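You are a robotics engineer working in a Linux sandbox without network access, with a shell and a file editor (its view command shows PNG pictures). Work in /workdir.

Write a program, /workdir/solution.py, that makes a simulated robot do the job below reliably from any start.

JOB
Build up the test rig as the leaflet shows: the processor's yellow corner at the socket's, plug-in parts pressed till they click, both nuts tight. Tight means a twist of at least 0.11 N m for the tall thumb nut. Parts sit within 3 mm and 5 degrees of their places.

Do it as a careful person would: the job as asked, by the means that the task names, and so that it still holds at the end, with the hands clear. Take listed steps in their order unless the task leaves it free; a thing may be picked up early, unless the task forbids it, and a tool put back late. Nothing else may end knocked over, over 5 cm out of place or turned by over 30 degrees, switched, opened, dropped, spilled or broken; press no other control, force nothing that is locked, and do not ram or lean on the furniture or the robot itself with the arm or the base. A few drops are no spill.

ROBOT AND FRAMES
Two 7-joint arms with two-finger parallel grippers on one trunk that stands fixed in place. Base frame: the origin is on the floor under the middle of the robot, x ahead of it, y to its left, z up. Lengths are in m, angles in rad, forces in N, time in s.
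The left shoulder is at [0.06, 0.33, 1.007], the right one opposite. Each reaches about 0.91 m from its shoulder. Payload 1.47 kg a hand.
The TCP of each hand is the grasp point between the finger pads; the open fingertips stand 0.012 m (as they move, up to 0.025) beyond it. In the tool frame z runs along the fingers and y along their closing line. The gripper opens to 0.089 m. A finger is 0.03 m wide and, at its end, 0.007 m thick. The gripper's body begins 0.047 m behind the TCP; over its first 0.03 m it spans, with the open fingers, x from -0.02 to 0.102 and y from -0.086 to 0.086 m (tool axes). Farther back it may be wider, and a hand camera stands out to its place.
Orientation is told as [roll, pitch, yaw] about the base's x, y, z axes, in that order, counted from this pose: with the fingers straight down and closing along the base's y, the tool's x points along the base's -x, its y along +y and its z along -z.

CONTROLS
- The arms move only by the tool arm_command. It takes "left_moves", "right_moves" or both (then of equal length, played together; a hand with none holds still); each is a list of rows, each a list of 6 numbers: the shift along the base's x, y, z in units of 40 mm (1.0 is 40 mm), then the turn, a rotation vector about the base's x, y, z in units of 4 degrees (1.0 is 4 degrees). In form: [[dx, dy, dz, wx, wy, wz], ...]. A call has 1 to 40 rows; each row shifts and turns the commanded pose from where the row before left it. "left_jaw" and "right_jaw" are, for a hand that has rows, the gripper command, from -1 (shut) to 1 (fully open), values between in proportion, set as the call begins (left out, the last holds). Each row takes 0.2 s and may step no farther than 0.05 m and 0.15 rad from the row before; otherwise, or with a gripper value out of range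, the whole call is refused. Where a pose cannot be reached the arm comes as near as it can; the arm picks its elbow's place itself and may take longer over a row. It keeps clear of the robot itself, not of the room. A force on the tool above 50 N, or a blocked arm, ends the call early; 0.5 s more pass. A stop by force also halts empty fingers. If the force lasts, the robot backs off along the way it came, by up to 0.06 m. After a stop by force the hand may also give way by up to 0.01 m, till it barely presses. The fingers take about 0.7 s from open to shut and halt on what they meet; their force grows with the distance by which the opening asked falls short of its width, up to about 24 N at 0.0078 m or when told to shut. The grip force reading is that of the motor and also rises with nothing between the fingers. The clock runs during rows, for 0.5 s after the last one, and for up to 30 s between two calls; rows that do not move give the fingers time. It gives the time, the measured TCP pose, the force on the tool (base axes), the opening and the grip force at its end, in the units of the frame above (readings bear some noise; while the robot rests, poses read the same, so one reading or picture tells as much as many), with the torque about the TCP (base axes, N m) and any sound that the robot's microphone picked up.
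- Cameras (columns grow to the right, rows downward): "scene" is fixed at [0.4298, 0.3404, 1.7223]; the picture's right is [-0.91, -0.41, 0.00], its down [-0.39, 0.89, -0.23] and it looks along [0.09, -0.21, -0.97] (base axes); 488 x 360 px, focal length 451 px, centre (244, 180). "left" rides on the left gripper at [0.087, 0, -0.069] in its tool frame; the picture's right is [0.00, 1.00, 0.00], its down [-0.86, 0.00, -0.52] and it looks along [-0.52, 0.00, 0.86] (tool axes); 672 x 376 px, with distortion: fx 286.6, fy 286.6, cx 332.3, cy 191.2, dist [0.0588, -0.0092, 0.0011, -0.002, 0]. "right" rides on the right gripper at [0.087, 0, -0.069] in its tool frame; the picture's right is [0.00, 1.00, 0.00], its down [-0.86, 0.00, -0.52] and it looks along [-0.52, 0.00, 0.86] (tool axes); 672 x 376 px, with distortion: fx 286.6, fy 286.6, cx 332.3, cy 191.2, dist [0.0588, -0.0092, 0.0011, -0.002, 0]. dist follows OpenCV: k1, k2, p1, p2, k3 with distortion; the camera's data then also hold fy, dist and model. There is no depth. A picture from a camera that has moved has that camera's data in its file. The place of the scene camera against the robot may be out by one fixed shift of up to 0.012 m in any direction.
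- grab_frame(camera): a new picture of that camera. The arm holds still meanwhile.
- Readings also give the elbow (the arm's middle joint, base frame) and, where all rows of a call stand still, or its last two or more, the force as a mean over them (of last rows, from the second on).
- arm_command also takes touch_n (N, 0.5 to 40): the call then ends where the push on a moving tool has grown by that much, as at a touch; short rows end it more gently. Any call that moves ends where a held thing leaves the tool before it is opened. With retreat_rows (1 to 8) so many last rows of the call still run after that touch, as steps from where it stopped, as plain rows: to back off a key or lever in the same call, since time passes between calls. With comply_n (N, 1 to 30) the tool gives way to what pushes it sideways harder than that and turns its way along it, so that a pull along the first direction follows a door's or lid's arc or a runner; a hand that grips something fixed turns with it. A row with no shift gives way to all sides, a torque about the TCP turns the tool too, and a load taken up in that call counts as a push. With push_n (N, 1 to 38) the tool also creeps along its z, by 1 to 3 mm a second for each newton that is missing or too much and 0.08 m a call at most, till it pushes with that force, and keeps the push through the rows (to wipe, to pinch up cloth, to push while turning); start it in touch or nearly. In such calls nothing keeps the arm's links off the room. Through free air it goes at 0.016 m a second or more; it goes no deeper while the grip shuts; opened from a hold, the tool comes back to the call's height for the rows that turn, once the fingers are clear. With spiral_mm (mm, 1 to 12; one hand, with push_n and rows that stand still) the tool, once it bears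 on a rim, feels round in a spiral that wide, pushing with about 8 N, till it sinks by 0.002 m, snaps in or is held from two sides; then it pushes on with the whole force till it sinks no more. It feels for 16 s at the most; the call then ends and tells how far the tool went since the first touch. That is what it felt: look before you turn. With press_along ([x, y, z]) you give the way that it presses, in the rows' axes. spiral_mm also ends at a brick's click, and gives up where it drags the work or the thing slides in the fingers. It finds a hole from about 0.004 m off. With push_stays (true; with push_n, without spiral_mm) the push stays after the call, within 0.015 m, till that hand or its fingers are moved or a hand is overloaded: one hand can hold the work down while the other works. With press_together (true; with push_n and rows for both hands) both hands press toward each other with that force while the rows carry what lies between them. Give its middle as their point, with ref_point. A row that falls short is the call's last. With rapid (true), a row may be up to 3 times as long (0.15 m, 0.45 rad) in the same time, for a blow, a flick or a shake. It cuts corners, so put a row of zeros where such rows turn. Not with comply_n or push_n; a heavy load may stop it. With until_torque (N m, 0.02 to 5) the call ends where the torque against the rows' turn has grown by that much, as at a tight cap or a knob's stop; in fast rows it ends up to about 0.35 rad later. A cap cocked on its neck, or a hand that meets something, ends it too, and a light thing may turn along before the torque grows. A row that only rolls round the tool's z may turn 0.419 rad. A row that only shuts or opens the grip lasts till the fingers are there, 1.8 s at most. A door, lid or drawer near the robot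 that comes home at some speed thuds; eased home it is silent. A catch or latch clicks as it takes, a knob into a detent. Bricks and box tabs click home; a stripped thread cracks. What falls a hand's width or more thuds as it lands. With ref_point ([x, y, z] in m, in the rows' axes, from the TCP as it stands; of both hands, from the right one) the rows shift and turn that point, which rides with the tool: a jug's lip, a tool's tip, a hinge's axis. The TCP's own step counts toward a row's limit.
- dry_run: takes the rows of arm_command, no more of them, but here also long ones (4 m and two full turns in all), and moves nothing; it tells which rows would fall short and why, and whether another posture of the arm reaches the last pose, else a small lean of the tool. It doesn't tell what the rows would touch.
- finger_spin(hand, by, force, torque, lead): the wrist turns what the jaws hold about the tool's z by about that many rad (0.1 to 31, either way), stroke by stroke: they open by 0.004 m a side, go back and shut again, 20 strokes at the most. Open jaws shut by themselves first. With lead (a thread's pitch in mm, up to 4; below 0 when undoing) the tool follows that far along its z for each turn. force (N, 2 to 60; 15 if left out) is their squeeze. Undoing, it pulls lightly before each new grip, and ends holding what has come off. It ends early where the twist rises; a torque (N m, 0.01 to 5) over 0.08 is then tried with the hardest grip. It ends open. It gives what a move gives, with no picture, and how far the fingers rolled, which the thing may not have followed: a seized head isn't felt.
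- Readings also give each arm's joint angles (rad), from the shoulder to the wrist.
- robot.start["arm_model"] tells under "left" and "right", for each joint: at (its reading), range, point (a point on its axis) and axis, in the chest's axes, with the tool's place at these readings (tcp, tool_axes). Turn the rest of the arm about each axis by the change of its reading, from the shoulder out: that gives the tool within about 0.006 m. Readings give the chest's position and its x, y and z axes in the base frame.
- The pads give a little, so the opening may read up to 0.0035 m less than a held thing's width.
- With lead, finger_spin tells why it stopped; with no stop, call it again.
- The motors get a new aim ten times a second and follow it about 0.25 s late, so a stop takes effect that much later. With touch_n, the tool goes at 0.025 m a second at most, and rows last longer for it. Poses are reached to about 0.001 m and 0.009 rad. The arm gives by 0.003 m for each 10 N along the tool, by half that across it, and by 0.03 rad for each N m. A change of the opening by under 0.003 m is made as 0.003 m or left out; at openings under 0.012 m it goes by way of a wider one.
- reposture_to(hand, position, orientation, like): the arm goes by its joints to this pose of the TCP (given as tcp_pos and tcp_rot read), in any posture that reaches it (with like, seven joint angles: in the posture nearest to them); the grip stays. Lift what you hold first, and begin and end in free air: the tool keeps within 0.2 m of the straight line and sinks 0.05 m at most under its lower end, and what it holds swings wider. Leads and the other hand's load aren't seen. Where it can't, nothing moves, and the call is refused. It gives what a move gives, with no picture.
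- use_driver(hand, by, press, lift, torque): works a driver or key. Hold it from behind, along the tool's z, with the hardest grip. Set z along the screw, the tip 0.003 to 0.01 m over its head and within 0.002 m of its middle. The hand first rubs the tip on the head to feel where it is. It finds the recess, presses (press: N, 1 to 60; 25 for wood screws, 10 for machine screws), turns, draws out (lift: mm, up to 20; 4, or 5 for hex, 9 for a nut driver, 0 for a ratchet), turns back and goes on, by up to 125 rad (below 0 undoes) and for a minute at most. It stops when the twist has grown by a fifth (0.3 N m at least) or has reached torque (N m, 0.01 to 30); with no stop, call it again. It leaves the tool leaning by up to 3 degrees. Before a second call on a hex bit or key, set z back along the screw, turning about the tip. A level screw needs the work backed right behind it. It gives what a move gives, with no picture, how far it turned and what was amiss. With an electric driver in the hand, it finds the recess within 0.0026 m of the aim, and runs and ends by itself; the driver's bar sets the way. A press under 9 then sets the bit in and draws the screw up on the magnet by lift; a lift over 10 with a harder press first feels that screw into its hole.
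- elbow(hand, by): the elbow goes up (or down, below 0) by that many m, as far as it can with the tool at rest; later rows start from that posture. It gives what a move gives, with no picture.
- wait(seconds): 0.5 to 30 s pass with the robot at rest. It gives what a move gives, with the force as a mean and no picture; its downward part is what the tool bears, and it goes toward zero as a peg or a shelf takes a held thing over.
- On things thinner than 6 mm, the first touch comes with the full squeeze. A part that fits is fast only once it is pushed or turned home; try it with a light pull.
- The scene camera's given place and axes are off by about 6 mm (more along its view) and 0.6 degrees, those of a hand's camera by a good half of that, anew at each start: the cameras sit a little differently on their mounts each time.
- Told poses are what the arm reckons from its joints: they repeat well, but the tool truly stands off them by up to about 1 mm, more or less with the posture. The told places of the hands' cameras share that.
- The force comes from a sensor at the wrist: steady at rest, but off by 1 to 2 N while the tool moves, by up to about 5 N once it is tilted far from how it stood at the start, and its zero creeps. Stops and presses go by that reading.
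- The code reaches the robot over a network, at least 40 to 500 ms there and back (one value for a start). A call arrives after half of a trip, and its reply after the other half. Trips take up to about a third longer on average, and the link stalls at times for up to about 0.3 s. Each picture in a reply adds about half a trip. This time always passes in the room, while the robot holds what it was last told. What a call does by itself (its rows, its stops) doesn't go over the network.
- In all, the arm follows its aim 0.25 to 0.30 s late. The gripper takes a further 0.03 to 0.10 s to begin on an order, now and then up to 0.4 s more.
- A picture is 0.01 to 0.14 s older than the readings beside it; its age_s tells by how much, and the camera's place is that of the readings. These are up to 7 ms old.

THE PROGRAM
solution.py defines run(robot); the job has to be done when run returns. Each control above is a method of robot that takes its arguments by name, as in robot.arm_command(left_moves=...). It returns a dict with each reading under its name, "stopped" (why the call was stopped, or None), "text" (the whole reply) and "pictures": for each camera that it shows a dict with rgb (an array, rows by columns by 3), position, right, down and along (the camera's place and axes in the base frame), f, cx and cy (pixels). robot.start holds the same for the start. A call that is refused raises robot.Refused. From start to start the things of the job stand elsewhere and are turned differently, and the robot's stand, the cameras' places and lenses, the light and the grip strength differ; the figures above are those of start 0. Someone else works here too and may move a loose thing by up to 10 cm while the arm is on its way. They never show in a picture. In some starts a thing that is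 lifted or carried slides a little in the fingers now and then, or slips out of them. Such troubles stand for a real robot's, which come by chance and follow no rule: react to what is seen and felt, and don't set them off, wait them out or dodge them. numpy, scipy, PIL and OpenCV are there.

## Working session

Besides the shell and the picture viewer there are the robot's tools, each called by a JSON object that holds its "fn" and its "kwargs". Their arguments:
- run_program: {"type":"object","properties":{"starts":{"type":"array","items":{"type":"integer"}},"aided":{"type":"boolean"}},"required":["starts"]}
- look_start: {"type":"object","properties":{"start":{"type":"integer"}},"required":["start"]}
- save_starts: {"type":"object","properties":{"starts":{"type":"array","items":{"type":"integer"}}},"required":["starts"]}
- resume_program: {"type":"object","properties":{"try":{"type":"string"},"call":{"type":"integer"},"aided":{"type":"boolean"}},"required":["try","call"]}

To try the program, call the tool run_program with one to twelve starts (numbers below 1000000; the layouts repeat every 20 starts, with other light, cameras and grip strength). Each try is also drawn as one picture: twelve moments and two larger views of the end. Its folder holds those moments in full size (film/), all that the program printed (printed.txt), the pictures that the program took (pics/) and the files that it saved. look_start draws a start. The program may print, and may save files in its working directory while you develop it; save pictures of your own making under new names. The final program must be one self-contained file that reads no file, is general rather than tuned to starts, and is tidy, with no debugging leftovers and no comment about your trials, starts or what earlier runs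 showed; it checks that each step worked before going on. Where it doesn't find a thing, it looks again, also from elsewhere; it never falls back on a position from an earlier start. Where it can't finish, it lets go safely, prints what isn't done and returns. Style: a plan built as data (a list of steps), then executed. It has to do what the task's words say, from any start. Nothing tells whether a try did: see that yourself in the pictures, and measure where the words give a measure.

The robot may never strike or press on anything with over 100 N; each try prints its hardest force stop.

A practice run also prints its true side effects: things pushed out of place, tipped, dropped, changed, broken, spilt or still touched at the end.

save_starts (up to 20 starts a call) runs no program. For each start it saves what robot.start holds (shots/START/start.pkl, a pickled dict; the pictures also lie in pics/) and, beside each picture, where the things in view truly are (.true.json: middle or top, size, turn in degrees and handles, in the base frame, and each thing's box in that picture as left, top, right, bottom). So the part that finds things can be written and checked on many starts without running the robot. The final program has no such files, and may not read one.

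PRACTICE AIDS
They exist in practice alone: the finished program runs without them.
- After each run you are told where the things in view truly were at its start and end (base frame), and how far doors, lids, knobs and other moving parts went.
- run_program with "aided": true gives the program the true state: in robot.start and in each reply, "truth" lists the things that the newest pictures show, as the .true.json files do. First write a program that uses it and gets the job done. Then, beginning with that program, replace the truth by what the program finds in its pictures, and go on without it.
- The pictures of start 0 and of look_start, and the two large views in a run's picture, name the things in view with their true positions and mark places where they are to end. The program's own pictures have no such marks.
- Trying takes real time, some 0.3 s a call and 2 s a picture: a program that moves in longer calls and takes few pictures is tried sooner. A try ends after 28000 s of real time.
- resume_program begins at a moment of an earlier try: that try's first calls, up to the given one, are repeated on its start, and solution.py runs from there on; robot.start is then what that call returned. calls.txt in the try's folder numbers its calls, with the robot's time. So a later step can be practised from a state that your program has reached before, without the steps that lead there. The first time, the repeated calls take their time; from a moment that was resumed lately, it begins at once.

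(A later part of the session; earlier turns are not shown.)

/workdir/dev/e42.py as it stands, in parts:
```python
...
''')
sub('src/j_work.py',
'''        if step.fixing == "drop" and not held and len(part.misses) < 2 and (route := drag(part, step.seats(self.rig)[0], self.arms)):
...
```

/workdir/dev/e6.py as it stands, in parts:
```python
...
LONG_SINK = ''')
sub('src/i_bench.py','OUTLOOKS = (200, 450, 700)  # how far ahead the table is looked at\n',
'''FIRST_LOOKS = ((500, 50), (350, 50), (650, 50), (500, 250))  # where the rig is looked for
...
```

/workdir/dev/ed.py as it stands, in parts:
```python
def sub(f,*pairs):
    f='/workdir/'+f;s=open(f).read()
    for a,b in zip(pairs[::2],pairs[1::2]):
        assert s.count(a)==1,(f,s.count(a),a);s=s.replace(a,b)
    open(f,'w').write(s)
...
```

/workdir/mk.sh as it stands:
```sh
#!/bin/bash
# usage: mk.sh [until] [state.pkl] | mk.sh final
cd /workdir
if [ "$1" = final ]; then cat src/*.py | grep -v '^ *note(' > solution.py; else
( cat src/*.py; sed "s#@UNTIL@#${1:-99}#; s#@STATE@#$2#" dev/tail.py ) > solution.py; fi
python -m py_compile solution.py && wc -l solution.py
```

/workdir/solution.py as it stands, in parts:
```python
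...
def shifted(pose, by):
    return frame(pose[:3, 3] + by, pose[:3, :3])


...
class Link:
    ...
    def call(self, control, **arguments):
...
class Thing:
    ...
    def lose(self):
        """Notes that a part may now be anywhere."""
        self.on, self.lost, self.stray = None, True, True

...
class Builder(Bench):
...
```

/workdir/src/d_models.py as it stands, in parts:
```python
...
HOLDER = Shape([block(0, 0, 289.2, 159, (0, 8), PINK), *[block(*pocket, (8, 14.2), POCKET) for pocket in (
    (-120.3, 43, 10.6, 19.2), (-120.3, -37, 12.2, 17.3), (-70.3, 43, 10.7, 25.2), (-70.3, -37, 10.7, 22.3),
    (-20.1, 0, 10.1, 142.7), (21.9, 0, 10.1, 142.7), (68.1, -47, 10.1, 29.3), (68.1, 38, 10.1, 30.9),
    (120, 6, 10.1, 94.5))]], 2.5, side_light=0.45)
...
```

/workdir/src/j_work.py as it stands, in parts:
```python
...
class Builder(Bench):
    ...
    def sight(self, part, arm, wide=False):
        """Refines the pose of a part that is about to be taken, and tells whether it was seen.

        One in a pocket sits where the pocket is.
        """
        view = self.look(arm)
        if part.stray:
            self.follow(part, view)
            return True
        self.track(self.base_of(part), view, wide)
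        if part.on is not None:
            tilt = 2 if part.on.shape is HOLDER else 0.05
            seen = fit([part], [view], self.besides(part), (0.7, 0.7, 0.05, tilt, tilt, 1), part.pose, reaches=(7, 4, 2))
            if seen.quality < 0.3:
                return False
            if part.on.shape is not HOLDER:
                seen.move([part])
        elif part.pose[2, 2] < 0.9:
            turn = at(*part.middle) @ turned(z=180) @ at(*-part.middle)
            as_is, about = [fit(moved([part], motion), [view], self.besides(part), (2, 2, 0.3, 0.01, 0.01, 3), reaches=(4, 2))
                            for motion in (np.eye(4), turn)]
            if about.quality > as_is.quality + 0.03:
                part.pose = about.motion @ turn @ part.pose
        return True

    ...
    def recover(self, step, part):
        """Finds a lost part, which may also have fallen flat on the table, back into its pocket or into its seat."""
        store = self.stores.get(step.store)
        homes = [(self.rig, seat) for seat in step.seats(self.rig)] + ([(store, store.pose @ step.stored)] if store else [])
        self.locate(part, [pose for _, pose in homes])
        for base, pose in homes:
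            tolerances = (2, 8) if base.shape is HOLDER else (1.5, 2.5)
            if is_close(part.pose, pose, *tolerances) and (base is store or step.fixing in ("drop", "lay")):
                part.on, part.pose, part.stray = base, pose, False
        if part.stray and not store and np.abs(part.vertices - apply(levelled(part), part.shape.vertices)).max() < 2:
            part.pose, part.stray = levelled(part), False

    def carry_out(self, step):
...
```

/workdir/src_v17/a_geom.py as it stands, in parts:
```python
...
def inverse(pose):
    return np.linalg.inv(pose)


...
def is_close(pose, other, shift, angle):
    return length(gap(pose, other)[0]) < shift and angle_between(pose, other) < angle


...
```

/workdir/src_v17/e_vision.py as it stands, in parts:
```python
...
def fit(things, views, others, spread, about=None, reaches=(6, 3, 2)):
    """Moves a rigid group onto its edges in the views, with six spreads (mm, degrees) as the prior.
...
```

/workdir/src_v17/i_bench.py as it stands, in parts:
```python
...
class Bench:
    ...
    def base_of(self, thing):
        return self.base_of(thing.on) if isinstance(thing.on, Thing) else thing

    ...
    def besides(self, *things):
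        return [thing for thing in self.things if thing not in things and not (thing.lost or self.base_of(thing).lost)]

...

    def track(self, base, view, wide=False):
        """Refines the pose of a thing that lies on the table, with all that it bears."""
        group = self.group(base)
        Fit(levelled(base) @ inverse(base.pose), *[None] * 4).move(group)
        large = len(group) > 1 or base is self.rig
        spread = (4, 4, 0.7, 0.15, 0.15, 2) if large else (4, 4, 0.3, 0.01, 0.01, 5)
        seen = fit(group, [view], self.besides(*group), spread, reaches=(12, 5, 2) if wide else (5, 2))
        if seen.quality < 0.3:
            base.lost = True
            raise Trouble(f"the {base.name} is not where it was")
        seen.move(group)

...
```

{"fn": "run_program", "kwargs": {"starts": [30,32,34,37,39,75], "aided": true}}

```text
start 30: the program ran to its end; ended at 1181 s after 532 calls; force stops 0; side effects: none; picture: runs/040_start30/film.png
truly, at the start (base frame, m): test rig middle [0.549, -0.035, 0.76], turned -89.0 degrees; test processor middle [0.372, -0.196, 0.76], turned -86.0 degrees; processor cooler middle [0.481, -0.234, 0.752], turned 97.0 degrees; memory module middle [0.495, 0.177, 0.765], turned -180.0 degrees; memory module middle [0.537, 0.177, 0.765], turned -180.0 degrees; graphics card middle [0.629, 0.177, 0.783], turned -90.0 degrees; network card middle [0.577, 0.211, 0.778], turned -90.0 degrees; flash drive middle [0.582, 0.13, 0.788], turned -90.0 degrees; round beeper middle [0.395, 0.22, 0.758], turned -90.0 degrees; start module middle [0.395, 0.14, 0.759], turned -90.0 degrees; code display middle [0.443, 0.22, 0.765], turned -90.0 degrees; clock module middle [0.443, 0.14, 0.765], turned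 -90.0 degrees; square heat sink middle [0.563, -0.221, 0.747], turned -16.0 degrees; long heat sink middle [0.732, -0.26, 0.746], turned -79.0 degrees; tall thumb nut middle [0.356, -0.248, 0.764], turned 94.0 degrees; tall thumb nut middle [0.397, -0.282, 0.764], turned 94.0 degrees
truly, at the end (base frame, m): test rig middle [0.548, -0.036, 0.76], turned -89.0 degrees; processor cooler middle [0.512, -0.024, 0.779], turned 91.0 degrees; memory module middle [0.519, -0.121, 0.778], turned -89.0 degrees; memory module middle [0.519, -0.099, 0.778], turned -89.0 degrees; graphics card middle [0.642, -0.022, 0.796], turned -89.0 degrees; network card middle [0.602, 0.014, 0.791], turned -89.0 degrees; flash drive middle [0.615, -0.108, 0.801], turned -89.0 degrees; round beeper middle [0.451, 0.034, 0.771], turned -89.0 degrees; start module middle [0.451, 0.0, 0.771], turned -89.0 degrees; code display middle [0.45, -0.035, 0.778], turned -89.0 degrees; clock module middle [0.451, -0.074, 0.778], turned -89.0 degrees; square heat sink middle [0.603, -0.057, 0.767], turned -89.0 degrees; long heat sink middle [0.563, -0.024, 0.769], turned 91.0 degrees; tall thumb nut middle [0.511, 0.017, 0.787], turned -73.0 degrees; tall thumb nut middle [0.512, -0.067, 0.787], turned 63.0 degrees; cooler fan middle [0.512, -0.024, 0.794], turned 1.0 degrees
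fan: it slipped out of the fingers
cpu 150

start 32: the program ran to its end; ended at 1214 s after 528 calls; force stops 0; side effects: none; picture: runs/040_start32/film.png
truly, at the start (base frame, m): test rig middle [0.565, 0.015, 0.76], turned -90.0 degrees; test processor middle [0.433, -0.137, 0.76], turned -90.0 degrees; processor cooler middle [0.626, -0.184, 0.752], turned 137.0 degrees; memory module middle [0.506, 0.231, 0.765], turned -173.0 degrees; memory module middle [0.548, 0.235, 0.765], turned -173.0 degrees; graphics card middle [0.639, 0.246, 0.783], turned -83.0 degrees; network card middle [0.584, 0.273, 0.778], turned -83.0 degrees; flash drive middle [0.598, 0.194, 0.788], turned -83.0 degrees; round beeper middle [0.402, 0.262, 0.758], turned -83.0 degrees; start module middle [0.411, 0.182, 0.759], turned -83.0 degrees; code display middle [0.449, 0.267, 0.765], turned -83.0 degrees; clock module middle [0.459, 0.188, 0.765], turned -83.0 degrees; square heat sink middle [0.734, -0.026, 0.747], turned 148.0 degrees; long heat sink middle [0.521, -0.159, 0.746], turned 47.0 degrees; tall thumb nut middle [0.413, -0.188, 0.764], turned 90.0 degrees; tall thumb nut middle [0.451, -0.224, 0.764], turned 90.0 degrees
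truly, at the end (base frame, m): test rig middle [0.564, 0.015, 0.76], turned -90.0 degrees; processor cooler middle [0.528, 0.027, 0.779], turned -90.0 degrees; memory module middle [0.535, -0.07, 0.778], turned -90.0 degrees; memory module middle [0.534, -0.048, 0.778], turned -90.0 degrees; graphics card middle [0.659, 0.027, 0.796], turned -90.0 degrees; network card middle [0.619, 0.065, 0.791], turned -90.0 degrees; flash drive middle [0.631, -0.058, 0.801], turned -90.0 degrees; round beeper middle [0.468, 0.086, 0.771], turned -89.0 degrees; start module middle [0.468, 0.052, 0.771], turned -90.0 degrees; code display middle [0.466, 0.017, 0.778], turned -90.0 degrees; clock module middle [0.467, -0.022, 0.778], turned -90.0 degrees; square heat sink middle [0.619, -0.007, 0.767], turned -179.0 degrees; long heat sink middle [0.579, 0.027, 0.769], turned 90.0 degrees; tall thumb nut middle [0.528, 0.068, 0.787], turned -162.0 degrees; tall thumb nut middle [0.528, -0.016, 0.787], turned -160.0 degrees; cooler fan middle [0.528, 0.027, 0.794], turned -90.0 degrees
cooler: the cooler is not where it was
cpu 139

start 34: the program ran to its end; ended at 1132 s after 519 calls; force stops 0; side effects: none; picture: runs/040_start34/film.png
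truly, at the start (base frame, m): test rig middle [0.563, -0.041, 0.76], turned -94.0 degrees; test processor middle [0.354, -0.126, 0.76], turned -89.0 degrees; processor cooler middle [0.485, -0.224, 0.752], turned -96.0 degrees; memory module middle [0.501, 0.187, 0.765], turned 174.0 degrees; memory module middle [0.543, 0.183, 0.765], turned 174.0 degrees; graphics card middle [0.635, 0.172, 0.783], turned -96.0 degrees; network card middle [0.586, 0.212, 0.778], turned -96.0 degrees; flash drive middle [0.582, 0.131, 0.788], turned -96.0 degrees; round beeper middle [0.407, 0.241, 0.758], turned -96.0 degrees; start module middle [0.398, 0.162, 0.759], turned -96.0 degrees; code display middle [0.454, 0.236, 0.765], turned -96.0 degrees; clock module middle [0.445, 0.157, 0.765], turned -96.0 degrees; square heat sink middle [0.379, -0.055, 0.747], turned 127.0 degrees; long heat sink middle [0.647, -0.262, 0.746], turned 110.0 degrees; tall thumb nut middle [0.335, -0.177, 0.764], turned 91.0 degrees; tall thumb nut middle [0.373, -0.213, 0.764], turned 91.0 degrees
truly, at the end (base frame, m): test rig middle [0.562, -0.041, 0.76], turned -94.0 degrees; processor cooler middle [0.527, -0.026, 0.779], turned -94.0 degrees; memory module middle [0.527, -0.123, 0.778], turned -94.0 degrees; memory module middle [0.529, -0.101, 0.778], turned -94.0 degrees; graphics card middle [0.657, -0.035, 0.796], turned -94.0 degrees; network card middle [0.62, 0.005, 0.791], turned -93.0 degrees; flash drive middle [0.624, -0.118, 0.801], turned -93.0 degrees; round beeper middle [0.471, 0.037, 0.771], turned 87.0 degrees; start module middle [0.469, 0.003, 0.771], turned 86.0 degrees; code display middle [0.465, -0.032, 0.778], turned -94.0 degrees; clock module middle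 [0.463, -0.071, 0.778], turned -94.0 degrees; square heat sink middle [0.616, -0.066, 0.767], turned 86.0 degrees; long heat sink middle [0.578, -0.03, 0.769], turned 86.0 degrees; tall thumb nut middle [0.53, 0.015, 0.787], turned -78.0 degrees; tall thumb nut middle [0.525, -0.069, 0.787], turned 103.0 degrees; cooler fan middle [0.527, -0.026, 0.794], turned 86.0 degrees
long heat sink: it lies otherwise than planned
cpu 135

start 37: the program ran to its end; ended at 1513 s after 591 calls; force stops 0; side effects: none; picture: runs/040_start37/film.png
truly, at the start (base frame, m): test rig middle [0.633, 0.016, 0.76], turned -91.0 degrees; test processor middle [0.482, -0.15, 0.76], turned -101.0 degrees; processor cooler middle [0.597, -0.161, 0.752], turned -90.0 degrees; memory module middle [0.607, 0.233, 0.765], turned -179.0 degrees; memory module middle [0.649, 0.233, 0.765], turned -179.0 degrees; graphics card middle [0.742, 0.235, 0.783], turned -89.0 degrees; network card middle [0.689, 0.268, 0.778], turned -89.0 degrees; flash drive middle [0.695, 0.187, 0.788], turned -89.0 degrees; round beeper middle [0.507, 0.274, 0.758], turned -89.0 degrees; start module middle [0.508, 0.194, 0.759], turned -89.0 degrees; code display middle [0.555, 0.275, 0.765], turned -89.0 degrees; clock module middle [0.556, 0.195, 0.765], turned -89.0 degrees; square heat sink middle [0.855, -0.245, 0.747], turned -107.0 degrees; long heat sink middle [0.778, -0.148, 0.746], turned -145.0 degrees; tall thumb nut middle [0.452, -0.196, 0.764], turned 79.0 degrees; tall thumb nut middle [0.483, -0.238, 0.764], turned 79.0 degrees
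truly, at the end (base frame, m): test rig middle [0.633, 0.015, 0.76], turned -91.0 degrees; processor cooler middle [0.597, 0.029, 0.779], turned -91.0 degrees; memory module middle [0.601, -0.068, 0.778], turned -91.0 degrees; memory module middle [0.602, -0.046, 0.778], turned -91.0 degrees; graphics card middle [0.727, 0.026, 0.796], turned -91.0 degrees; network card middle [0.688, 0.064, 0.791], turned -90.0 degrees; flash drive middle [0.697, -0.059, 0.801], turned -91.0 degrees; round beeper middle [0.538, 0.089, 0.771], turned 90.0 degrees; start module middle [0.537, 0.055, 0.771], turned 88.0 degrees; code display middle [0.535, 0.02, 0.778], turned -91.0 degrees; clock module middle [0.534, -0.019, 0.778], turned -91.0 degrees; square heat sink middle [0.687, -0.007, 0.767], turned -91.0 degrees; long heat sink middle [0.648, 0.027, 0.769], turned -91.0 degrees; tall thumb nut middle [0.597, 0.07, 0.787], turned -118.0 degrees; tall thumb nut middle [0.596, -0.014, 0.787], turned -74.0 degrees; cooler fan middle [0.597, 0.029, 0.794], turned 89.0 degrees
processor: it is not in its seat
processor: the fingers did not close on it
cpu 209

start 39: the program ran to its end; ended at 1189 s after 532 calls; force stops 0; side effects: none; picture: runs/040_start39/film.png
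truly, at the start (base frame, m): test rig middle [0.495, 0.068, 0.76], turned -91.0 degrees; test processor middle [0.389, -0.096, 0.76], turned -96.0 degrees; processor cooler middle [0.481, -0.144, 0.752], turned -87.0 degrees; memory module middle [0.45, 0.29, 0.765], turned -176.0 degrees; memory module middle [0.491, 0.293, 0.765], turned -176.0 degrees; graphics card middle [0.584, 0.3, 0.783], turned -86.0 degrees; network card middle [0.529, 0.33, 0.778], turned -86.0 degrees; flash drive middle [0.54, 0.25, 0.788], turned -86.0 degrees; round beeper middle [0.347, 0.326, 0.758], turned -86.0 degrees; start module middle [0.353, 0.246, 0.759], turned -86.0 degrees; code display middle [0.394, 0.329, 0.765], turned -86.0 degrees; clock module middle [0.401, 0.249, 0.765], turned -86.0 degrees; square heat sink middle [0.561, -0.195, 0.747], turned 180.0 degrees; long heat sink middle [0.679, -0.105, 0.746], turned -36.0 degrees; tall thumb nut middle [0.364, -0.144, 0.764], turned 84.0 degrees; tall thumb nut middle [0.398, -0.184, 0.764], turned 84.0 degrees
truly, at the end (base frame, m): test rig middle [0.494, 0.068, 0.76], turned -91.0 degrees; processor cooler middle [0.459, 0.08, 0.779], turned -91.0 degrees; memory module middle [0.463, -0.016, 0.778], turned -91.0 degrees; memory module middle [0.463, 0.006, 0.778], turned -91.0 degrees; graphics card middle [0.589, 0.078, 0.796], turned -91.0 degrees; network card middle [0.55, 0.116, 0.791], turned -91.0 degrees; flash drive middle [0.559, -0.007, 0.801], turned -91.0 degrees; round beeper middle [0.4, 0.142, 0.771], turned -91.0 degrees; start module middle [0.399, 0.108, 0.771], turned -92.0 degrees; code display middle [0.397, 0.073, 0.778], turned -92.0 degrees; clock module middle [0.396, 0.034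, 0.778], turned -92.0 degrees; square heat sink middle [0.549, 0.044, 0.767], turned 89.0 degrees; long heat sink middle [0.51, 0.079, 0.769], turned -91.0 degrees; tall thumb nut middle [0.46, 0.122, 0.787], turned -72.0 degrees; tall thumb nut middle [0.458, 0.038, 0.787], turned 50.0 degrees; cooler fan middle [0.459, 0.08, 0.794], turned -2.0 degrees
cpu 138

start 75: the program ran to its end; ended at 1177 s after 523 calls; force stops 0; side effects: none; picture: runs/040_start75/film.png
truly, at the start (base frame, m): test rig middle [0.565, 0.015, 0.76], turned -90.0 degrees; test processor middle [0.438, -0.156, 0.76], turned -91.0 degrees; processor cooler middle [0.546, -0.172, 0.752], turned 59.0 degrees; memory module middle [0.503, 0.238, 0.765], turned 178.0 degrees; memory module middle [0.545, 0.236, 0.765], turned 178.0 degrees; graphics card middle [0.637, 0.232, 0.783], turned -92.0 degrees; network card middle [0.586, 0.268, 0.778], turned -92.0 degrees; flash drive middle [0.588, 0.187, 0.788], turned -92.0 degrees; round beeper middle [0.405, 0.285, 0.758], turned -92.0 degrees; start module middle [0.401, 0.205, 0.759], turned -92.0 degrees; code display middle [0.453, 0.283, 0.765], turned -92.0 degrees; clock module middle [0.45, 0.203, 0.765], turned -92.0 degrees; square heat sink middle [0.769, -0.202, 0.747], turned 161.0 degrees; long heat sink middle [0.701, -0.175, 0.746], turned -24.0 degrees; tall thumb nut middle [0.417, -0.207, 0.764], turned 89.0 degrees; tall thumb nut middle [0.454, -0.244, 0.764], turned 89.0 degrees
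truly, at the end (base frame, m): test rig middle [0.565, 0.015, 0.76], turned -90.0 degrees; processor cooler middle [0.529, 0.027, 0.779], turned 90.0 degrees; memory module middle [0.535, -0.069, 0.778], turned -90.0 degrees; memory module middle [0.535, -0.047, 0.778], turned -90.0 degrees; graphics card middle [0.659, 0.027, 0.796], turned -90.0 degrees; network card middle [0.62, 0.065, 0.791], turned -90.0 degrees; flash drive middle [0.631, -0.058, 0.801], turned -89.0 degrees; round beeper middle [0.469, 0.087, 0.771], turned 90.0 degrees; start module middle [0.469, 0.053, 0.771], turned 90.0 degrees; code display middle [0.467, 0.018, 0.778], turned -90.0 degrees; clock module middle [0.467, -0.021, 0.778], turned -90.0 degrees; square heat sink middle [0.62, -0.007, 0.767], turned -180.0 degrees; long heat sink middle [0.58, 0.027, 0.769], turned -90.0 degrees; tall thumb nut middle [0.529, 0.069, 0.787], turned -164.0 degrees; tall thumb nut middle [0.529, -0.015, 0.787], turned -151.0 degrees; cooler fan middle [0.529, 0.027, 0.794], turned 90.0 degrees
cpu 129
```

```bash
cd /workdir; awk '/==== 2 /,/==== 3 /' runs/040_start37/trace.txt | cut -c1-190 | head -90
```

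```text
==== 2 processor (call 110)
     route take install ('r', np.float64(2.2), 'w40.3/54.3', '', 'slant', 0, 0, array([ 0.,  0., 24.]), array([ 0.,  0., -1.])) 0.5s
111 231s arm_ r  [682.5  -7.3 878.9] F [0.  0.4 0.2] w 36.0 
112 234s repo r  [ 481.1 -148.4  875.7] F [ 0.2  0.5 -0.1] w 36.0 
113 235s arm_ r {'right_jaw': 0.22} [ 481.3 -148.2  875.6] F [0.1 0.4 0.3] w 54.0 
114 pic right ([0.482, -0.15, 0.76], -101.0, 0)
     fit#49 track tray q0.96 n856 [-1.5  -1.12 -1.21  0.12  0.19  0.  ] 0.4s
     fit#50 sight processor q0.99 n298 [ 0.04 -0.    0.01 -0.01  0.    0.  ] 0.1s
115 240s arm_ r {'touch_n': 5} [ 480.8 -148.6  801.3] F [0.1 0.5 0.1] w 54.0 
116 pic right ([0.482, -0.15, 0.76], -101.0, 0)
     fit#51 track tray q0.91 n706 [ 0.23 -0.54 -1.19 -0.1   0.21 -0.04] 0.3s
     fit#52 sight processor q0.91 n298 [ 0.01  0.05  0.03 -0.03  0.01 -0.06] 0.1s
117 242s arm_ r {'touch_n': 5} [ 480.7 -149.8  790.5] F [0.1 0.4 0.1] w 54.0 
118 pic right ([0.482, -0.15, 0.76], -101.0, 0)
     fit#53 track tray q0.92 n645 [-0.15 -0.07 -1.41 -0.11  0.26  0.07] 0.3s
     fit#54 sight processor q0.90 n298 [ 0.01  0.    0.02 -0.03  0.01  0.02] 0.1s
119 244s arm_ r {'touch_n': 3.0} [ 481.1 -149.4  780.1] F [0.2 0.4 0.2] w 54.0 
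   * short -0.14
120 246s arm_ r {'right_jaw': -1.0} [ 481.2 -149.4  780.4] F [0.2 0.4 0.3] w 40.0 
121 248s arm_ r  [ 481.  -149.5  789.5] F [ 0.2  0.4 -0.4] w 40.0 
   * lifted [ 0.   0.  -0.6]
   * draw in 12 [72.72 13.54 85.97]
122 250s arm_ r  [ 480.9 -149.8  801.9] F [ 0.4  0.4 -0.4] w 40.0 
123 252s arm_ r  [ 554.2 -135.5  875.4] F [ 0.3  0.2 -0.5] w 40.0 
124 254s repo r  [596.2  28.3 876.3] F [ 0.2  0.1 -0.5] w 40.0 
125 pic right ([0.597, 0.028, 0.857], -91.0, 2)
     fit#55 track rig q0.91 n2865 [-0.63 -0.2  -0.91  0.03  0.14  0.02] 0.8s
126 259s arm_ r {'touch_n': 5} [595.1  29.6 815.1] F [-0.1  1.2 -0.2] w 40.0 
127 pic right ([0.596, 0.029, 0.795], -91.0, 2)
     fit#56 track rig q0.82 n2695 [ 0.23  1.15 -0.23 -0.13  0.07  0.16] 1.5s
128 263s arm_ r {'touch_n': 5} [596.   30.1 800.2] F [ 0.3  0.1 -0.4] w 40.0 
129 pic right ([0.597, 0.03, 0.781], -91.0, 1)
     fit#57 track rig q0.72 n2502 [-0.07 -1.21 -0.76  0.04  0.21 -0.13] 1.0s
130 266s arm_ r {'touch_n': 3.0} [595.2  29.1 794. ] F [ 0.4  0.3 -0.2] w 40.0 
131 267s arm_ r  [595.4  29.1 794.2] F [ 0.2  0.5 -0.2] w 40.0 
132 269s arm_ r  [595.4  29.1 794.2] F [ 0.4  0.3 -0.4] w 40.0 
133 270s arm_ r  [596.5  29.3 794.6] F [ 0.2  0.4 -0.2] w 40.0 
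134 271s arm_ r  [596.4  29.3 795.1] F [ 0.3  0.5 -0.4] w 40.0 
135 274s arm_ r {'touch_n': 2.5} [596.2  29.7 789.1] F [0.  0.2 0.5] w 40.0 stopped in row 7 (right hand): the force on the tool changed by as much as was asked; the commanded pose now lies 
   * touch 3.45 [0.  0.2 0.5]
   * pressed 3.45
136 275s arm_ r {'right_jaw': 0.09} [596.   29.  789.3] F [-0.1  0.4  0. ] w 47.9 
137 277s arm_ r  [596.1  28.9 834.3] F [ 0.1  0.4 -0.1] w 47.9 
138 pic right ([0.597, 0.03, 0.767], -91.0, 5)
     fit#58 track rig q0.87 n3224 [ 0.18  0.31 -0.86  0.05  0.13  0.08] 1.0s
139 280s arm_ r  [596.2  29.1 876.1] F [ 0.2  0.2 -0.3] w 47.9 
140 283s repo r  [596.2  28.8 875.9] F [0.4 0.4 0. ] w 47.9 
141 285s arm_ r {'right_jaw': -0.55} [596.1  28.7 875.7] F [0.3 0.4 0. ] w 20.2 
142 pic right ([0.597, 0.03, 0.767], -91.0, 5)
     fit#59 is_seated processor q0.97 n635 [-0.02  1.8   1.93  5.29  0.25 -0.28] 0.2s
   * seated 0.97 [-0.02  1.8   1.93  5.29  0.25 -0.28]
!!!! processor: it is not in its seat
143 288s repo r  [ 329.1 -479.7  999.9] F [0.6 0.6 0.1] w 20.2 
144 291s repo l  [596.2  29.  875.3] F [0.4 0.  0.2] w 29.5 
145 pic left ([0.597, 0.03, 0.767], -91.0, 5)
146 295s repo l  [596.4  28.8 875.2] F [0.4 0.  0.1] w 29.5 
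147 pic left ([0.597, 0.03, 0.767], -91.0, 5)
148 298s repo l  [595.4  28.8 875. ] F [0.3 0.1 0.1] w 29.5 
149 pic left ([0.597, 0.03, 0.767], -91.0, 5)
150 305s repo l  [595.6  28.8 875.3] F [0.3 0.  0.1] w 29.5 
151 pic left ([0.597, 0.03, 0.767], -91.0, 5)
     * locate#60 q0.93 s539688 [597.08  30.63 766.96] tilt 4 12.3s
     route coax ('l', np.float64(0.1), 'w0.0/0.0', 'g', 'slant', 0, 4, array([ 0.,  0., 29.]), array([-0. , -0.1, -1. ])) 0.0s
152 322s repo l  [596.3  28.6 875.3] F [0.3 0.2 0. ] w 29.5 
153 324s arm_ l {'left_jaw': -1.0} [596.4  28.8 875.3] F [0.3 0.2 0. ] w 0.0 
154 328s arm_ l {'touch_n': 5} [597.1  28.6 799. ] F [0.5 0.1 0.1] w 0.0 
155 330s arm_ l {'touch_n': 2} [597.9  28.4 794.4] F [ 0.5 -0.1  0.7] w 0.0 stopped in row 8 (left hand): the force on the tool changed by as much as was asked; the commanded pose now lies o
156 334s arm_ l {'push_n': 2.5} [594.5  27.  791.4] F [0.3 1.5 3.4] w 0.0 
157 336s arm_ l  [593.1  26.1 820.3] F [ 0.4  0.1 -0.1] w 0.0 
158 337s arm_ l  [592.9  25.4 874.3] F [0.4 0.1 0. ] w 0.0 
159 338s repo l  [597.   30.9 875.2] F [0.1 0.  0.1] w 0.0 
160 pic left ([0.597, 0.028, 0.765], -91.0, 0)
161 342s repo l  [597.   30.8 875.2] F [ 0.3  0.  -0.1] w 0.0 
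162 pic left ([0.597, 0.028, 0.765], -91.0, 0)
163 345s repo l  [597.2  30.8 875. ] F [0.3 0.1 0.1] w 0.0 
164 pic left ([0.597, 0.028, 0.765], -91.0, 0)
165 352s repo l  [596.7  30.9 874.9] F [0.3 0.1 0.1] w 0.0 
166 pic left ([0.597, 0.028, 0.765], -91.0, 0)
     * locate#61 q0.93 s601723 [597.05  28.45 765.17] tilt 1 11.8s
     route coax ('l', np.float64(0.1), 'w0.0/0.0', 'g', 'slant', 0, 1, array([ 0., -0., 29.]), array([-0., -0., -1.])) 0.0s
167 368s repo l  [597.4  28.4 875.5] F [0.4 0.  0.3] w 0.0 
168 369s arm_ l {'left_jaw': -1.0} [597.2  28.3 875.3] F [0.2 0.1 0.1] w 0.0 
169 373s arm_ l {'touch_n': 5} [596.   28.4 797.6] F [0.3 0.1 0. ] w 0.0 
170 376s arm_ l {'touch_n': 2} [596.   28.3 791.7] F [0.3 0.1 0.6] w 0.0 stopped in row 8 (left hand): the force on the tool changed by as much as was asked; the commanded pose now lies on t
171 379s arm_ l {'push_n': 2.5} [592.4  29.3 791.9] F [1.7 0.3 2.4] w 0.0 
172 381s arm_ l  [591.9  29.5 820.9] F [ 0.2  0.2 -0.2] w 0.0 
173 382s arm_ l  [591.7  29.8 874.4] F [ 0.3 -0.1  0.1] w 0.0 
174 383s repo l  [597.2  28.8 875.8] F [0.3 0.2 0. ] w 0.0 
175 pic left ([0.597, 0.028, 0.765], -91.0, 0)
176 387s repo l  [597.2  28.4 875.4] F [0.3 0.  0. ] w 0.0 
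```

```bash
cd /workdir; for s in 30 32 34 37 39 75; do echo "== $s: $(grep -c 'draw in' runs/040_start$s/trace.txt) draw-ins"; grep -A2 'draw in' runs/040_start$s/trace.txt | grep -v 'draw in' | grep -v '^--' | awk '{print}' | grep -iE 'stop|heard|short' | cut -c1-200; done; awk '/==== 0 /,/==== 1 /' runs/040_start34/trace.txt | grep -E 'route|fit#|!!!!|\*' | cut -c1-170; grep -B6 -A3 '!!!! fan' runs/040_start30/trace.txt | cut -c1-220
```

```text
== 30: 9 draw-ins
== 32: 9 draw-ins
== 34: 10 draw-ins
== 37: 7 draw-ins
== 39: 10 draw-ins
== 75: 9 draw-ins
     route take set_down ('r', np.float64(15.2), 'w48.2/62.2', '', 'slant', 50, 25, array([-21.,   0.,  22.]), array([ 0.6,  0. , -0.8])) 1.4s
     fit#24 track long heat sink q0.65 n380 [ 0.54 -0.09  0.02 -0.    0.    0.04] 0.1s
     fit#25 sight long heat sink q0.65 n380 [-0.   -0.    0.02 -0.    0.    0.  ] 0.0s
     fit#26 sight long heat sink q0.78 n387 [-0.12 -0.04 -0.02 -0.    0.    0.01] 0.0s
!!!! long heat sink: it lies otherwise than planned
     route take set_down ('r', np.float64(13.9), 'w48.2/62.2', '', 'slant', 20, 50, array([-22.,   0.,  19.]), array([ 0.9, -0. , -0.3])) 0.6s
     fit#27 track long heat sink q0.73 n572 [ 0.25  0.22 -0.02 -0.    0.   -0.27] 0.1s
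     fit#28 sight long heat sink q0.73 n572 [-0.01 -0.   -0.01 -0.    0.   -0.  ] 0.0s
     fit#29 sight long heat sink q0.56 n470 [-0.1  -0.04  0.03 -0.    0.    0.13] 0.0s
     fit#30 track long heat sink q0.76 n572 [ 0.45 -0.19 -0.05 -0.   -0.   -0.08] 0.1s
     fit#31 sight long heat sink q0.76 n572 [-0.01 -0.01 -0.01 -0.   -0.    0.  ] 0.1s
     fit#32 sight long heat sink q0.56 n444 [-0.3  -0.1  -0.11 -0.    0.   -0.13] 0.1s
     fit#33 track long heat sink q0.75 n567 [-0.14  0.23 -0.19  0.   -0.    0.07] 0.1s
     fit#34 sight long heat sink q0.75 n568 [-0.05 -0.02 -0.03  0.   -0.    0.  ] 0.1s
     fit#35 sight long heat sink q0.54 n439 [-0.49 -0.18 -0.2  -0.    0.    0.03] 0.1s
   * short -0.08
   * lifted [0.3 0.1 0. ]
   * draw in 12 [  0.    70.2  101.65]
     route take install ('r', np.float64(1.0), 'w11.8/25.8', '', 'slant', 0, 0, array([ 0.,  0., 30.]), array([ 0.,  0., -1.])) 1.0s
     fit#36 track long heat sink q0.94 n360 [ 0.08  3.71 -0.06 -0.   -0.   -0.09] 0.1s
     fit#37 track long heat sink q0.97 n324 [-0.16  0.01 -0.07  0.   -0.    0.07] 0.1s
     fit#38 track long heat sink q0.93 n320 [ 0.15  0.05 -0.23  0.   -0.    0.11] 0.0s
   * short -0.24
   * lifted [-0.2  0.   0. ]
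     fit#39 track rig q0.90 n2642 [0.3  0.03 0.03 0.07 0.03 0.06] 0.4s
     fit#40 track rig q0.85 n2173 [-0.45 -0.25 -0.17  0.01 -0.07 -0.  ] 0.8s
     fit#41 track rig q0.83 n1961 [ 0.18 -0.04 -0.08  0.02 -0.06  0.01] 0.6s
   * touch 0.13 [-0.2  0.2 -0.1]
   * pressed -1.37
     fit#42 track rig q0.89 n2825 [ 0.35  0.22  0.25 -0.03 -0.02 -0.06] 0.4s
     fit#43 is_seated long heat sink q0.96 n318 [-0.03  1.35  0.92  1.1  -0.11 -0.4 ] 0.1s
245 712s arm_ r {'touch_n': 3.0} [ 640.6 -202.1  768.1] F [-0.8 -0.1  0. ] w 63.8 
   * short -0.09
246 713s arm_ r {'right_jaw': -1.0} [ 640.6 -202.   768.3] F [-0.7 -0.1  0. ] w 50.2 
247 715s arm_ r  [ 640.3 -201.7  777.4] F [-0.5  0.2 -0.4] w 50.2 
   * lifted [ 0.3  0.3 -0.4]
248 716s arm_ r  [ 640.2 -201.9  878. ] F [-0.3  0.2 -0.2] w 23.9 heard: thud | stopped in row 6 (right hand): the held thing left the tool; the commanded pose is now the measured one
!!!! fan: it slipped out of the fingers
249 717s arm_ r {'right_jaw': -1.0} [ 640.1 -201.9  878. ] F [-0.4  0.2  0.1] w 0.0 
250 720s repo r  [ 641.3 -202.3  875.6] F [-0.3  0.2  0. ] w 0.0 
251 pic right
```

```bash
cd /workdir; awk '/==== 2 /,/==== 3 /' runs/040_start37/trace.txt | cut -c1-170 | tail -n +91 | grep -v ' pic \| repo ' | head -60
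```

```text
     * locate#62 q0.93 s595186 [596.65  28.49 765.6 ] tilt 1 11.3s
     route take set_down ('r', np.float64(6.0), 'w40.3/50.3', 'g', 'slant', 12, 11, array([ 6.,  0., 25.]), array([ 0.2, -0. , -1. ])) 4.5s
184 425s arm_ r {'right_jaw': 0.13} [601.7  28.1 877.4] F [0.1 0.6 0. ] w 50.0 
     fit#63 follow processor q0.93 n1461 [-0.1  -0.05  0.19 -0.   -0.   -0.05] 0.2s
     fit#64 follow processor q0.98 n300 [-0.69 -0.3  -0.1  -0.    0.   -0.38] 0.1s
186 429s arm_ r {'touch_n': 5} [601.3  28.8 810.5] F [0.  0.5 0.1] w 50.0 
     fit#65 follow processor q0.92 n1747 [ 0.64  0.3   0.18 -0.    0.    0.36] 0.3s
     fit#66 follow processor q0.85 n289 [-0.26  0.14 -0.33  0.    0.   -0.14] 0.1s
188 432s arm_ r {'touch_n': 5} [601.4  29.1 798.5] F [0.  0.6 0.1] w 50.0 
     fit#67 follow processor q0.91 n2039 [ 0.29 -0.14  0.22 -0.    0.    0.08] 0.3s
     fit#68 follow processor q0.83 n289 [-0.14  0.11 -0.41  0.    0.   -0.31] 0.0s
190 434s arm_ r {'touch_n': 3.0} [601.7  28.9 791.1] F [-0.2  0.3  0.1] w 50.0 
191 436s arm_ r {'touch_n': 2} [601.7  29.1 784. ] F [0.1 0.  0.9] w 50.0 
192 437s arm_ r  [601.9  29.  785.9] F [ 0.2  0.2 -0.1] w 50.0 
   * short -2.83
193 439s arm_ r {'right_jaw': -1.0} [602.   28.5 785.7] F [-0.3  0.9  0.6] w 49.0 
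194 441s arm_ r {'right_jaw': 0.13} [602.   28.6 785.4] F [-0.4  0.6  1. ] w 49.0 
195 442s arm_ r  [602.5  28.3 807.8] F [-0.2  0.2  0.1] w 50.4 
196 444s arm_ r  [602.4  28.  877.8] F [-0.2  0.4  0. ] w 50.4 
204 457s arm_ r {'right_jaw': -0.55} [ 484.2 -122.  1036.3] F [-0.2  0.4 -0.2] w 20.5 
     search rig 0.48 (array([631.39,  15.69]), 0)
     search tray 0.73 (array([ 474.48, -186.81]), 0)
     search holder 0.72 (array([626.4 , 233.98]), 0)
     search cooler 0.65 (array([ 595.73, -160.02]), -1)
     search fan 0.95 (array([449.67,  31.27]), -90)
!!!! processor: the fingers did not close on it
     * locate#69 q0.94 s627487 [596.31  28.47 765.32] tilt 1 10.7s
==== 3 cooler (call 216)
```

```bash
cd /workdir; sed -n 140,236p src/f_stray.py; sed -n 150,191p src/e_vision.py; grep -l "processor: it is not in its seat" runs/0[23]*/printed.txt | tr '\n' ' '
```

```text
    """

    TURNS = [at(), turned(x=180), turned(y=180), *[at(yaw=yaw) for yaw in (45, 90, 135, 180, 270)]]
    FACES = [at(), turned(x=180), turned(x=90), turned(x=-90), turned(y=90), turned(y=-90)]

    def __init__(self, shape, views, others, corner, homes):
        self.shape, self.views, self.others, self.corner, self.homes = shape, views, others, corner, homes
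        self.chance = np.random.default_rng(0)
        self.portraits = Portraits(shape, self.chance)
        self.surprises = [Surprise(view, others, corner) for view in views]
        self.widened, self.narrowed, self.solid = (change(relief(others), np.ones((size, size)))  # slots are not solid
                                                   for change, size in ((cv2.dilate, 5), (cv2.erode, 5), (cv2.erode, 15)))
        self.surface = np.vstack([shape.vertices - shape.middle, *self.portraits.points[:, :, :48:4].swapaxes(1, 2)])

    def gains(self, poses, count):
        return np.mean([surprise.gain(self.portraits, poses[:, :3, 3], poses[:, :3, :3], count)
                        for surprise in self.surprises], 0)

    def improve(self, poses, spreads, count=Portraits.COUNT, freedom=1, tries=20):
        """Takes the best of some random steps from each pose, again and again; returns the best pose first."""
        for spread in spreads:
            layout = (len(poses), tries, 6)
            steps = spread * self.chance.normal(size=layout) * self.chance.uniform(0.2, 1, layout) * freedom
            steps[:, 0] = 0
            near = np.repeat(poses, tries, 0)
            near[:, :3, 3] += steps[..., :3].reshape(-1, 3) * (4 + 0.3 * self.portraits.radius)
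            near[:, :3, :3] = Rotation.from_rotvec(steps[..., 3:].reshape(-1, 3)).as_matrix() @ near[:, :3, :3]
            gains = self.gains(near, count).reshape(-1, tries)
            poses = near[gains.argmax(1) + tries * np.arange(len(poses))]
        return poses[np.argsort(-gains.max(1))]

    def rest_heights(self, poses, ground):
        """How high the part's middle would be if it were lowered from each pose onto the ground."""
        points = self.surface @ poses[:, :3, :3].transpose(0, 2, 1) + poses[:, None, :3, 3]
        return poses[:, 2, 3] - headroom(ground, points).min(1)

    def toppled(self, pose, steps):
        """The pose after the part has been let tip, by some steps of 3 degrees, as long as that lowers it."""
        tips = [np.eye(3), *[rotation(3 * DEG * np.array([np.cos(way), np.sin(way), 0])) for way in np.arange(16) * np.pi / 8]]
        for _ in range(steps):
            near = np.array([frame(pose[:3, 3], tip @ pose[:3, :3]) for tip in tips])
            heights = self.rest_heights(near, self.widened)
            pose = raised(near[heights.argmin()], heights.min() - pose[2, 3])
        return pose

    def fitted(self, pose):
        """The nearest pose that fits the edges, with how strongly edges, colours and gravity speak for it."""
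        part = Thing("part", self.shape, pose @ at(*-self.shape.middle))
        seen = fit([part], self.views, self.others, (3, 3, 3, 8, 8, 8), reaches=(6, 3, 2))
        pose = seen.motion @ pose
        hovers = pose[2, 3] - self.toppled(pose, 6)[2, 3]
        dips, sinks = (self.rest_heights(pose[None], ground)[0] - pose[2, 3] for ground in (self.narrowed, self.solid))
        if any(is_close(seen.motion @ part.pose, home, 4.5, 7) for home in self.homes):
            hovers = dips = sinks = 0
        rests = np.clip(1.35 - 0.25 * max(hovers, dips), 0.3, 1) * np.clip(2 - 0.5 * sinks, 0.05, 1)
        gain = max(self.gains(pose[None], Portraits.COUNT)[0], 1)
        share = gain / np.mean([self.portraits.area(inverse(pose) @ view.pose) for view in self.views])
        score = (seen.quality - 0.4) * seen.count * gain
        sunk = sinks > max(5, 0.09 * self.portraits.radius)
        return Sighting(score * rests if score > 0 else score, 0 if sunk else seen.quality * min(1, share / 0.22), pose)

    def resting_at(self, place, face):
        """Sightings that start from resting on one face, in the headings that suit best."""
        poses = np.array([at(*place, yaw) @ face for yaw in range(0, 360, 45)])
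        for spreads in ((0.5, 0.4, 0.3), (0.2, 0.15, 0.1)):
            poses[:, 2, 3] = self.rest_heights(poses, self.narrowed)
            poses = self.improve(poses, spreads, freedom=(1, 1, 0, 0, 0, 0.7))
        return map(self.fitted, distinct(poses, round(75 / self.portraits.radius)))

    def find(self, last_pose):
        """The best sighting round about the place where the part was last."""
        last = last_pose @ at(*self.shape.middle)
        lying = [at(*place, yaw) @ face for place in likely_places(self.portraits, self.surprises, last[:2, 3], self.corner)
                 for face in self.FACES for yaw in range(0, 360, 45)]
        lying = self.improve(np.array(lying), (0.6, 0.6, 0.5, 0.4, 0.3, 0.2), 60)
        lying = self.improve(np.array(distinct(lying, 40)), np.geomspace(0.4, 0.06, 10))
        fallen = [shifted(last, (x, y, TABLE_Z + height - last[2, 3]))
                  for x in (-20, 0, 20) for y in (-20, 0, 20) for height in range(5, 75, 10)]
        fallen = self.improve(np.array(fallen), np.geomspace(0.25, 0.05, 10))
        homes = [home @ at(*self.shape.middle) for home in self.homes]
        found = [self.fitted(pose) for pose in [last, *homes, *distinct(lying, 7), *distinct(fallen, 3)]]
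        if max(found).quality > 0.35:
            found += [seen for face in self.FACES for seen in self.resting_at(max(found).pose[:3, 3], face)]
        likeliest = distinct([seen.pose for seen in sorted(found, reverse=True)], 3)
        found += [self.fitted(self.toppled(pose, 20)) for pose in likeliest]
        return self.refine(max(found).pose @ at(*-self.shape.middle))

    def refine(self, pose):
        """The best sighting near a pose; the part is taken to be turned over only if that fits clearly better."""
        best = self.fitted(pose @ at(*self.shape.middle))
        bases = distinct([best.pose, self.toppled(best.pose, 20)], 2)
        turned_over = self.improve(np.vstack([base @ self.TURNS for base in bases])[1:], np.geomspace(0.15, 0.04, 8))
        rival = max(map(self.fitted, turned_over[:9]))
        best = rival if rival.score > best.score + 0.05 * abs(best.score) else best
        best = max(best, *[self.fitted(best.pose @ turned(*tilt)) for tilt in np.r_[np.eye(3), -np.eye(3)] * 7])
        return Sighting(best.score, best.quality, best.pose @ at(*-self.shape.middle))

    def move(self, things):
        for thing in things:
            thing.pose = self.motion @ thing.pose


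def moved(things, motion):
    return [Thing(thing.name, thing.shape, motion @ thing.pose) for thing in things]


def fit(things, views, others, spread, about=None, reaches=(6, 3, 2)):
    """Moves a rigid group onto its edges in the views, with six spreads (mm, degrees) as the prior.

    The spreads are counted in the frame `about`, by default the base's axes at the first thing's middle.
    """
    about = at(*things[0].middle) if about is None else about
    prior = np.diag(1 / (np.array(spread) * (1, 1, 1, DEG, DEG, DEG)) ** 2)
    nudges = np.diag([0.01] * 3 + [1e-4] * 3)
    six, information = np.zeros(6), np.zeros((6, 6))
    for reach in reaches:
        drawn_at = about @ twist(six)
        group = moved(things, drawn_at @ inverse(about))
        sets = [Edges(view, thing, [other for other in (*group, *others) if other is not thing], reach)
                for view in views for thing in group]
        sets = [edges for edges in sets if len(edges.points)]
        if not sets:
            return Fit(np.eye(4), np.zeros(6), np.zeros((6, 6)), 0.0, 0)

        def travels(change):
            return [edges.travel(about @ twist(change) @ inverse(drawn_at)) for edges in sets]

        jacobian = np.array([np.concatenate(travels(six + nudge)) / nudge.max() for nudge in nudges]).T
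        for width in np.geomspace(0.6 * reach, 0.6, 8):
            ways, weights = np.hstack([edges.pull(gone, width) for edges, gone in zip(sets, travels(six))])
            weights /= 0.8 ** 2 * max(1, len(weights) / 300)
            information = jacobian.T * weights @ jacobian
            six = six + np.linalg.solve(information + prior, jacobian.T @ (weights * ways) - prior @ six)
    matches = np.concatenate([(edges.scores * (np.abs(edges.shifts - gone[:, None]) < 0.8)).max(1)
                              for edges, gone in zip(sets, travels(six))])
    quality = float(np.clip((matches - 0.3) / 0.5, 0, 1).mean())
    return Fit(about @ twist(six) @ inverse(about), six, information, quality, len(matches))


runs/022_start45/printed.txt runs/024_start38/printed.txt runs/024_start39/printed.txt runs/025_start38/printed.txt runs/025_start45/printed.txt runs/028_start55/printed.txt 
```

```bash
cd /workdir; cat > dev/e43.py <<'EOF'
from ed import *
sub('src/i_bench.py','def track(self, base, view, wide=False):','def track(self, base, *views, wide=False):',
'seen = fit(group, [view], self.besides(*group)','seen = fit(group, views, self.besides(*group)')
sub('src/j_work.py','self.track(self.base_of(part), view, wide)','self.track(self.base_of(part), view, wide=wide)',
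'''        for base, pose in homes:
            tolerances = (2, 8) if base.shape is HOLDER else (1.5, 2.5)
''','''        for base, pose in homes:
            if is_close(part.pose, pose, 6, 12) and not base.lost:  # then the two are compared in the same views
                place = inverse(base.pose) @ pose
                self.track(base, *part.views)
                pose = base.pose @ place
            tolerances = (2, 8) if base.shape is HOLDER else (1.5, 2.5)
''')
EOF
python dev/e43.py; grep -n "track(" src/*.py | cut -c1-140; ./mk.sh 4
```

```text
src/i_bench.py:246:    def track(self, base, *views, wide=False):
src/j_work.py:111:        self.track(self.base_of(part), view, wide=wide)
src/j_work.py:351:            self.track(self.rig, self.look(arm), wide=True)
src/j_work.py:353:        self.track(self.rig, self.look(arm))
src/j_work.py:418:            self.track(self.rig, self.look(arm), wide=height > 0)
src/j_work.py:426:        self.track(self.rig, views[0])
src/j_work.py:463:                self.track(base, *part.views)
2481 solution.py
```

{"fn": "run_program", "kwargs": {"starts": [37], "aided": true}}

```text
start 37: the program ran to its end; ended at 330 s after 171 calls; force stops 0; side effects: none; picture: runs/041_start37/film.png
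truly, at the start (base frame, m): test rig middle [0.633, 0.016, 0.76], turned -91.0 degrees; test processor middle [0.482, -0.15, 0.76], turned -101.0 degrees; processor cooler middle [0.597, -0.161, 0.752], turned -90.0 degrees; memory module middle [0.607, 0.233, 0.765], turned -179.0 degrees; memory module middle [0.649, 0.233, 0.765], turned -179.0 degrees; graphics card middle [0.742, 0.235, 0.783], turned -89.0 degrees; network card middle [0.689, 0.268, 0.778], turned -89.0 degrees; flash drive middle [0.695, 0.187, 0.788], turned -89.0 degrees; round beeper middle [0.507, 0.274, 0.758], turned -89.0 degrees; start module middle [0.508, 0.194, 0.759], turned -89.0 degrees; code display middle [0.555, 0.275, 0.765], turned -89.0 degrees; clock module middle [0.556, 0.195, 0.765], turned -89.0 degrees; square heat sink middle [0.855, -0.245, 0.747], turned -107.0 degrees; long heat sink middle [0.778, -0.148, 0.746], turned -145.0 degrees; tall thumb nut middle [0.452, -0.196, 0.764], turned 79.0 degrees; tall thumb nut middle [0.483, -0.238, 0.764], turned 79.0 degrees
truly, at the end (base frame, m): test rig middle [0.633, 0.016, 0.76], turned -91.0 degrees; test processor middle [0.597, 0.028, 0.765], turned -91.0 degrees; processor cooler middle [0.596, 0.029, 0.779], turned -91.0 degrees; memory module middle [0.607, 0.233, 0.765], turned -179.0 degrees; memory module middle [0.649, 0.233, 0.765], turned -179.0 degrees; graphics card middle [0.742, 0.235, 0.783], turned -89.0 degrees; network card middle [0.689, 0.268, 0.778], turned -89.0 degrees; flash drive middle [0.695, 0.187, 0.788], turned -89.0 degrees; round beeper middle [0.507, 0.274, 0.758], turned -89.0 degrees; start module middle [0.508, 0.194, 0.759], turned -89.0 degrees; code display middle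 [0.555, 0.275, 0.765], turned -89.0 degrees; clock module middle [0.556, 0.195, 0.765], turned -89.0 degrees; square heat sink middle [0.687, -0.007, 0.767], turned -91.0 degrees; long heat sink middle [0.648, 0.027, 0.769], turned -91.0 degrees; tall thumb nut middle [0.452, -0.196, 0.764], turned 79.0 degrees; tall thumb nut middle [0.483, -0.238, 0.764], turned 79.0 degrees
Stopped at the first thumb nut: until. Not done: first thumb nut, second thumb nut, fan, first memory module, second memory module, clock module, code display, start module, beeper, graphics card, network card, flash drive.
cpu 45
```

```bash
cd /workdir; ./mk.sh 4 /workdir/runs/040_start37/state2.pkl; cat >> solution.py <<'EOF'
_c2 = Builder.carry_out
def _c3(s, step):
    if step.name == 'processor':
        p = s.parts[step.name]; p.pose = s.rig.pose @ step.seat; p.lose(); s.rig.pose = shifted(s.rig.pose, (-1.5, 1, 0)); s.link.call('wait', seconds=0.5)
        for a in s.arms: a.aim = a.pose
    return _c2(s, step)
Builder.carry_out = _c3
EOF
sed -n '135,140p' runs/040_start37/calls.txt | cut -c1-150
```

```text
2481 solution.py
135 273.6 s arm_command
136 274.9 s arm_command
137 276.8 s arm_command
138 277.1 s grab_frame
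139 279.8 s arm_command
140 283.2 s reposture_to
```

{"fn": "resume_program", "kwargs": {"try": "040_start37", "call": 137, "aided": true}}

```text
start 37: the program ran to its end; ended at 414 s after 56 calls; force stops 0; side effects: none; picture: runs/042_start37/film.png
truly, at the start (base frame, m): test rig middle [0.633, 0.016, 0.76], turned -91.0 degrees; test processor middle [0.482, -0.15, 0.76], turned -101.0 degrees; processor cooler middle [0.597, -0.161, 0.752], turned -90.0 degrees; memory module middle [0.607, 0.233, 0.765], turned -179.0 degrees; memory module middle [0.649, 0.233, 0.765], turned -179.0 degrees; graphics card middle [0.742, 0.235, 0.783], turned -89.0 degrees; network card middle [0.689, 0.268, 0.778], turned -89.0 degrees; flash drive middle [0.695, 0.187, 0.788], turned -89.0 degrees; round beeper middle [0.507, 0.274, 0.758], turned -89.0 degrees; start module middle [0.508, 0.194, 0.759], turned -89.0 degrees; code display middle [0.555, 0.275, 0.765], turned -89.0 degrees; clock module middle [0.556, 0.195, 0.765], turned -89.0 degrees; square heat sink middle [0.855, -0.245, 0.747], turned -107.0 degrees; long heat sink middle [0.778, -0.148, 0.746], turned -145.0 degrees; tall thumb nut middle [0.452, -0.196, 0.764], turned 79.0 degrees; tall thumb nut middle [0.483, -0.238, 0.764], turned 79.0 degrees
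truly, at the end (base frame, m): test rig middle [0.633, 0.016, 0.76], turned -91.0 degrees; test processor middle [0.597, 0.028, 0.765], turned -91.0 degrees; processor cooler middle [0.598, 0.028, 0.779], turned -91.0 degrees; memory module middle [0.607, 0.233, 0.765], turned -179.0 degrees; memory module middle [0.649, 0.233, 0.765], turned -179.0 degrees; graphics card middle [0.742, 0.235, 0.783], turned -89.0 degrees; network card middle [0.689, 0.268, 0.778], turned -89.0 degrees; flash drive middle [0.695, 0.187, 0.788], turned -89.0 degrees; round beeper middle [0.507, 0.274, 0.758], turned -89.0 degrees; start module middle [0.508, 0.194, 0.759], turned -89.0 degrees; code display middle [0.555, 0.275, 0.765], turned -89.0 degrees; clock module middle [0.556, 0.195, 0.765], turned -89.0 degrees; square heat sink middle [0.687, -0.007, 0.767], turned -91.0 degrees; long heat sink middle [0.648, 0.027, 0.769], turned -91.0 degrees; tall thumb nut middle [0.452, -0.196, 0.764], turned 79.0 degrees; tall thumb nut middle [0.483, -0.238, 0.764], turned 79.0 degrees
Stopped at the first thumb nut: until. Not done: first thumb nut, second thumb nut, fan, first memory module, second memory module, clock module, code display, start module, beeper, graphics card, network card, flash drive.
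cpu 30
```

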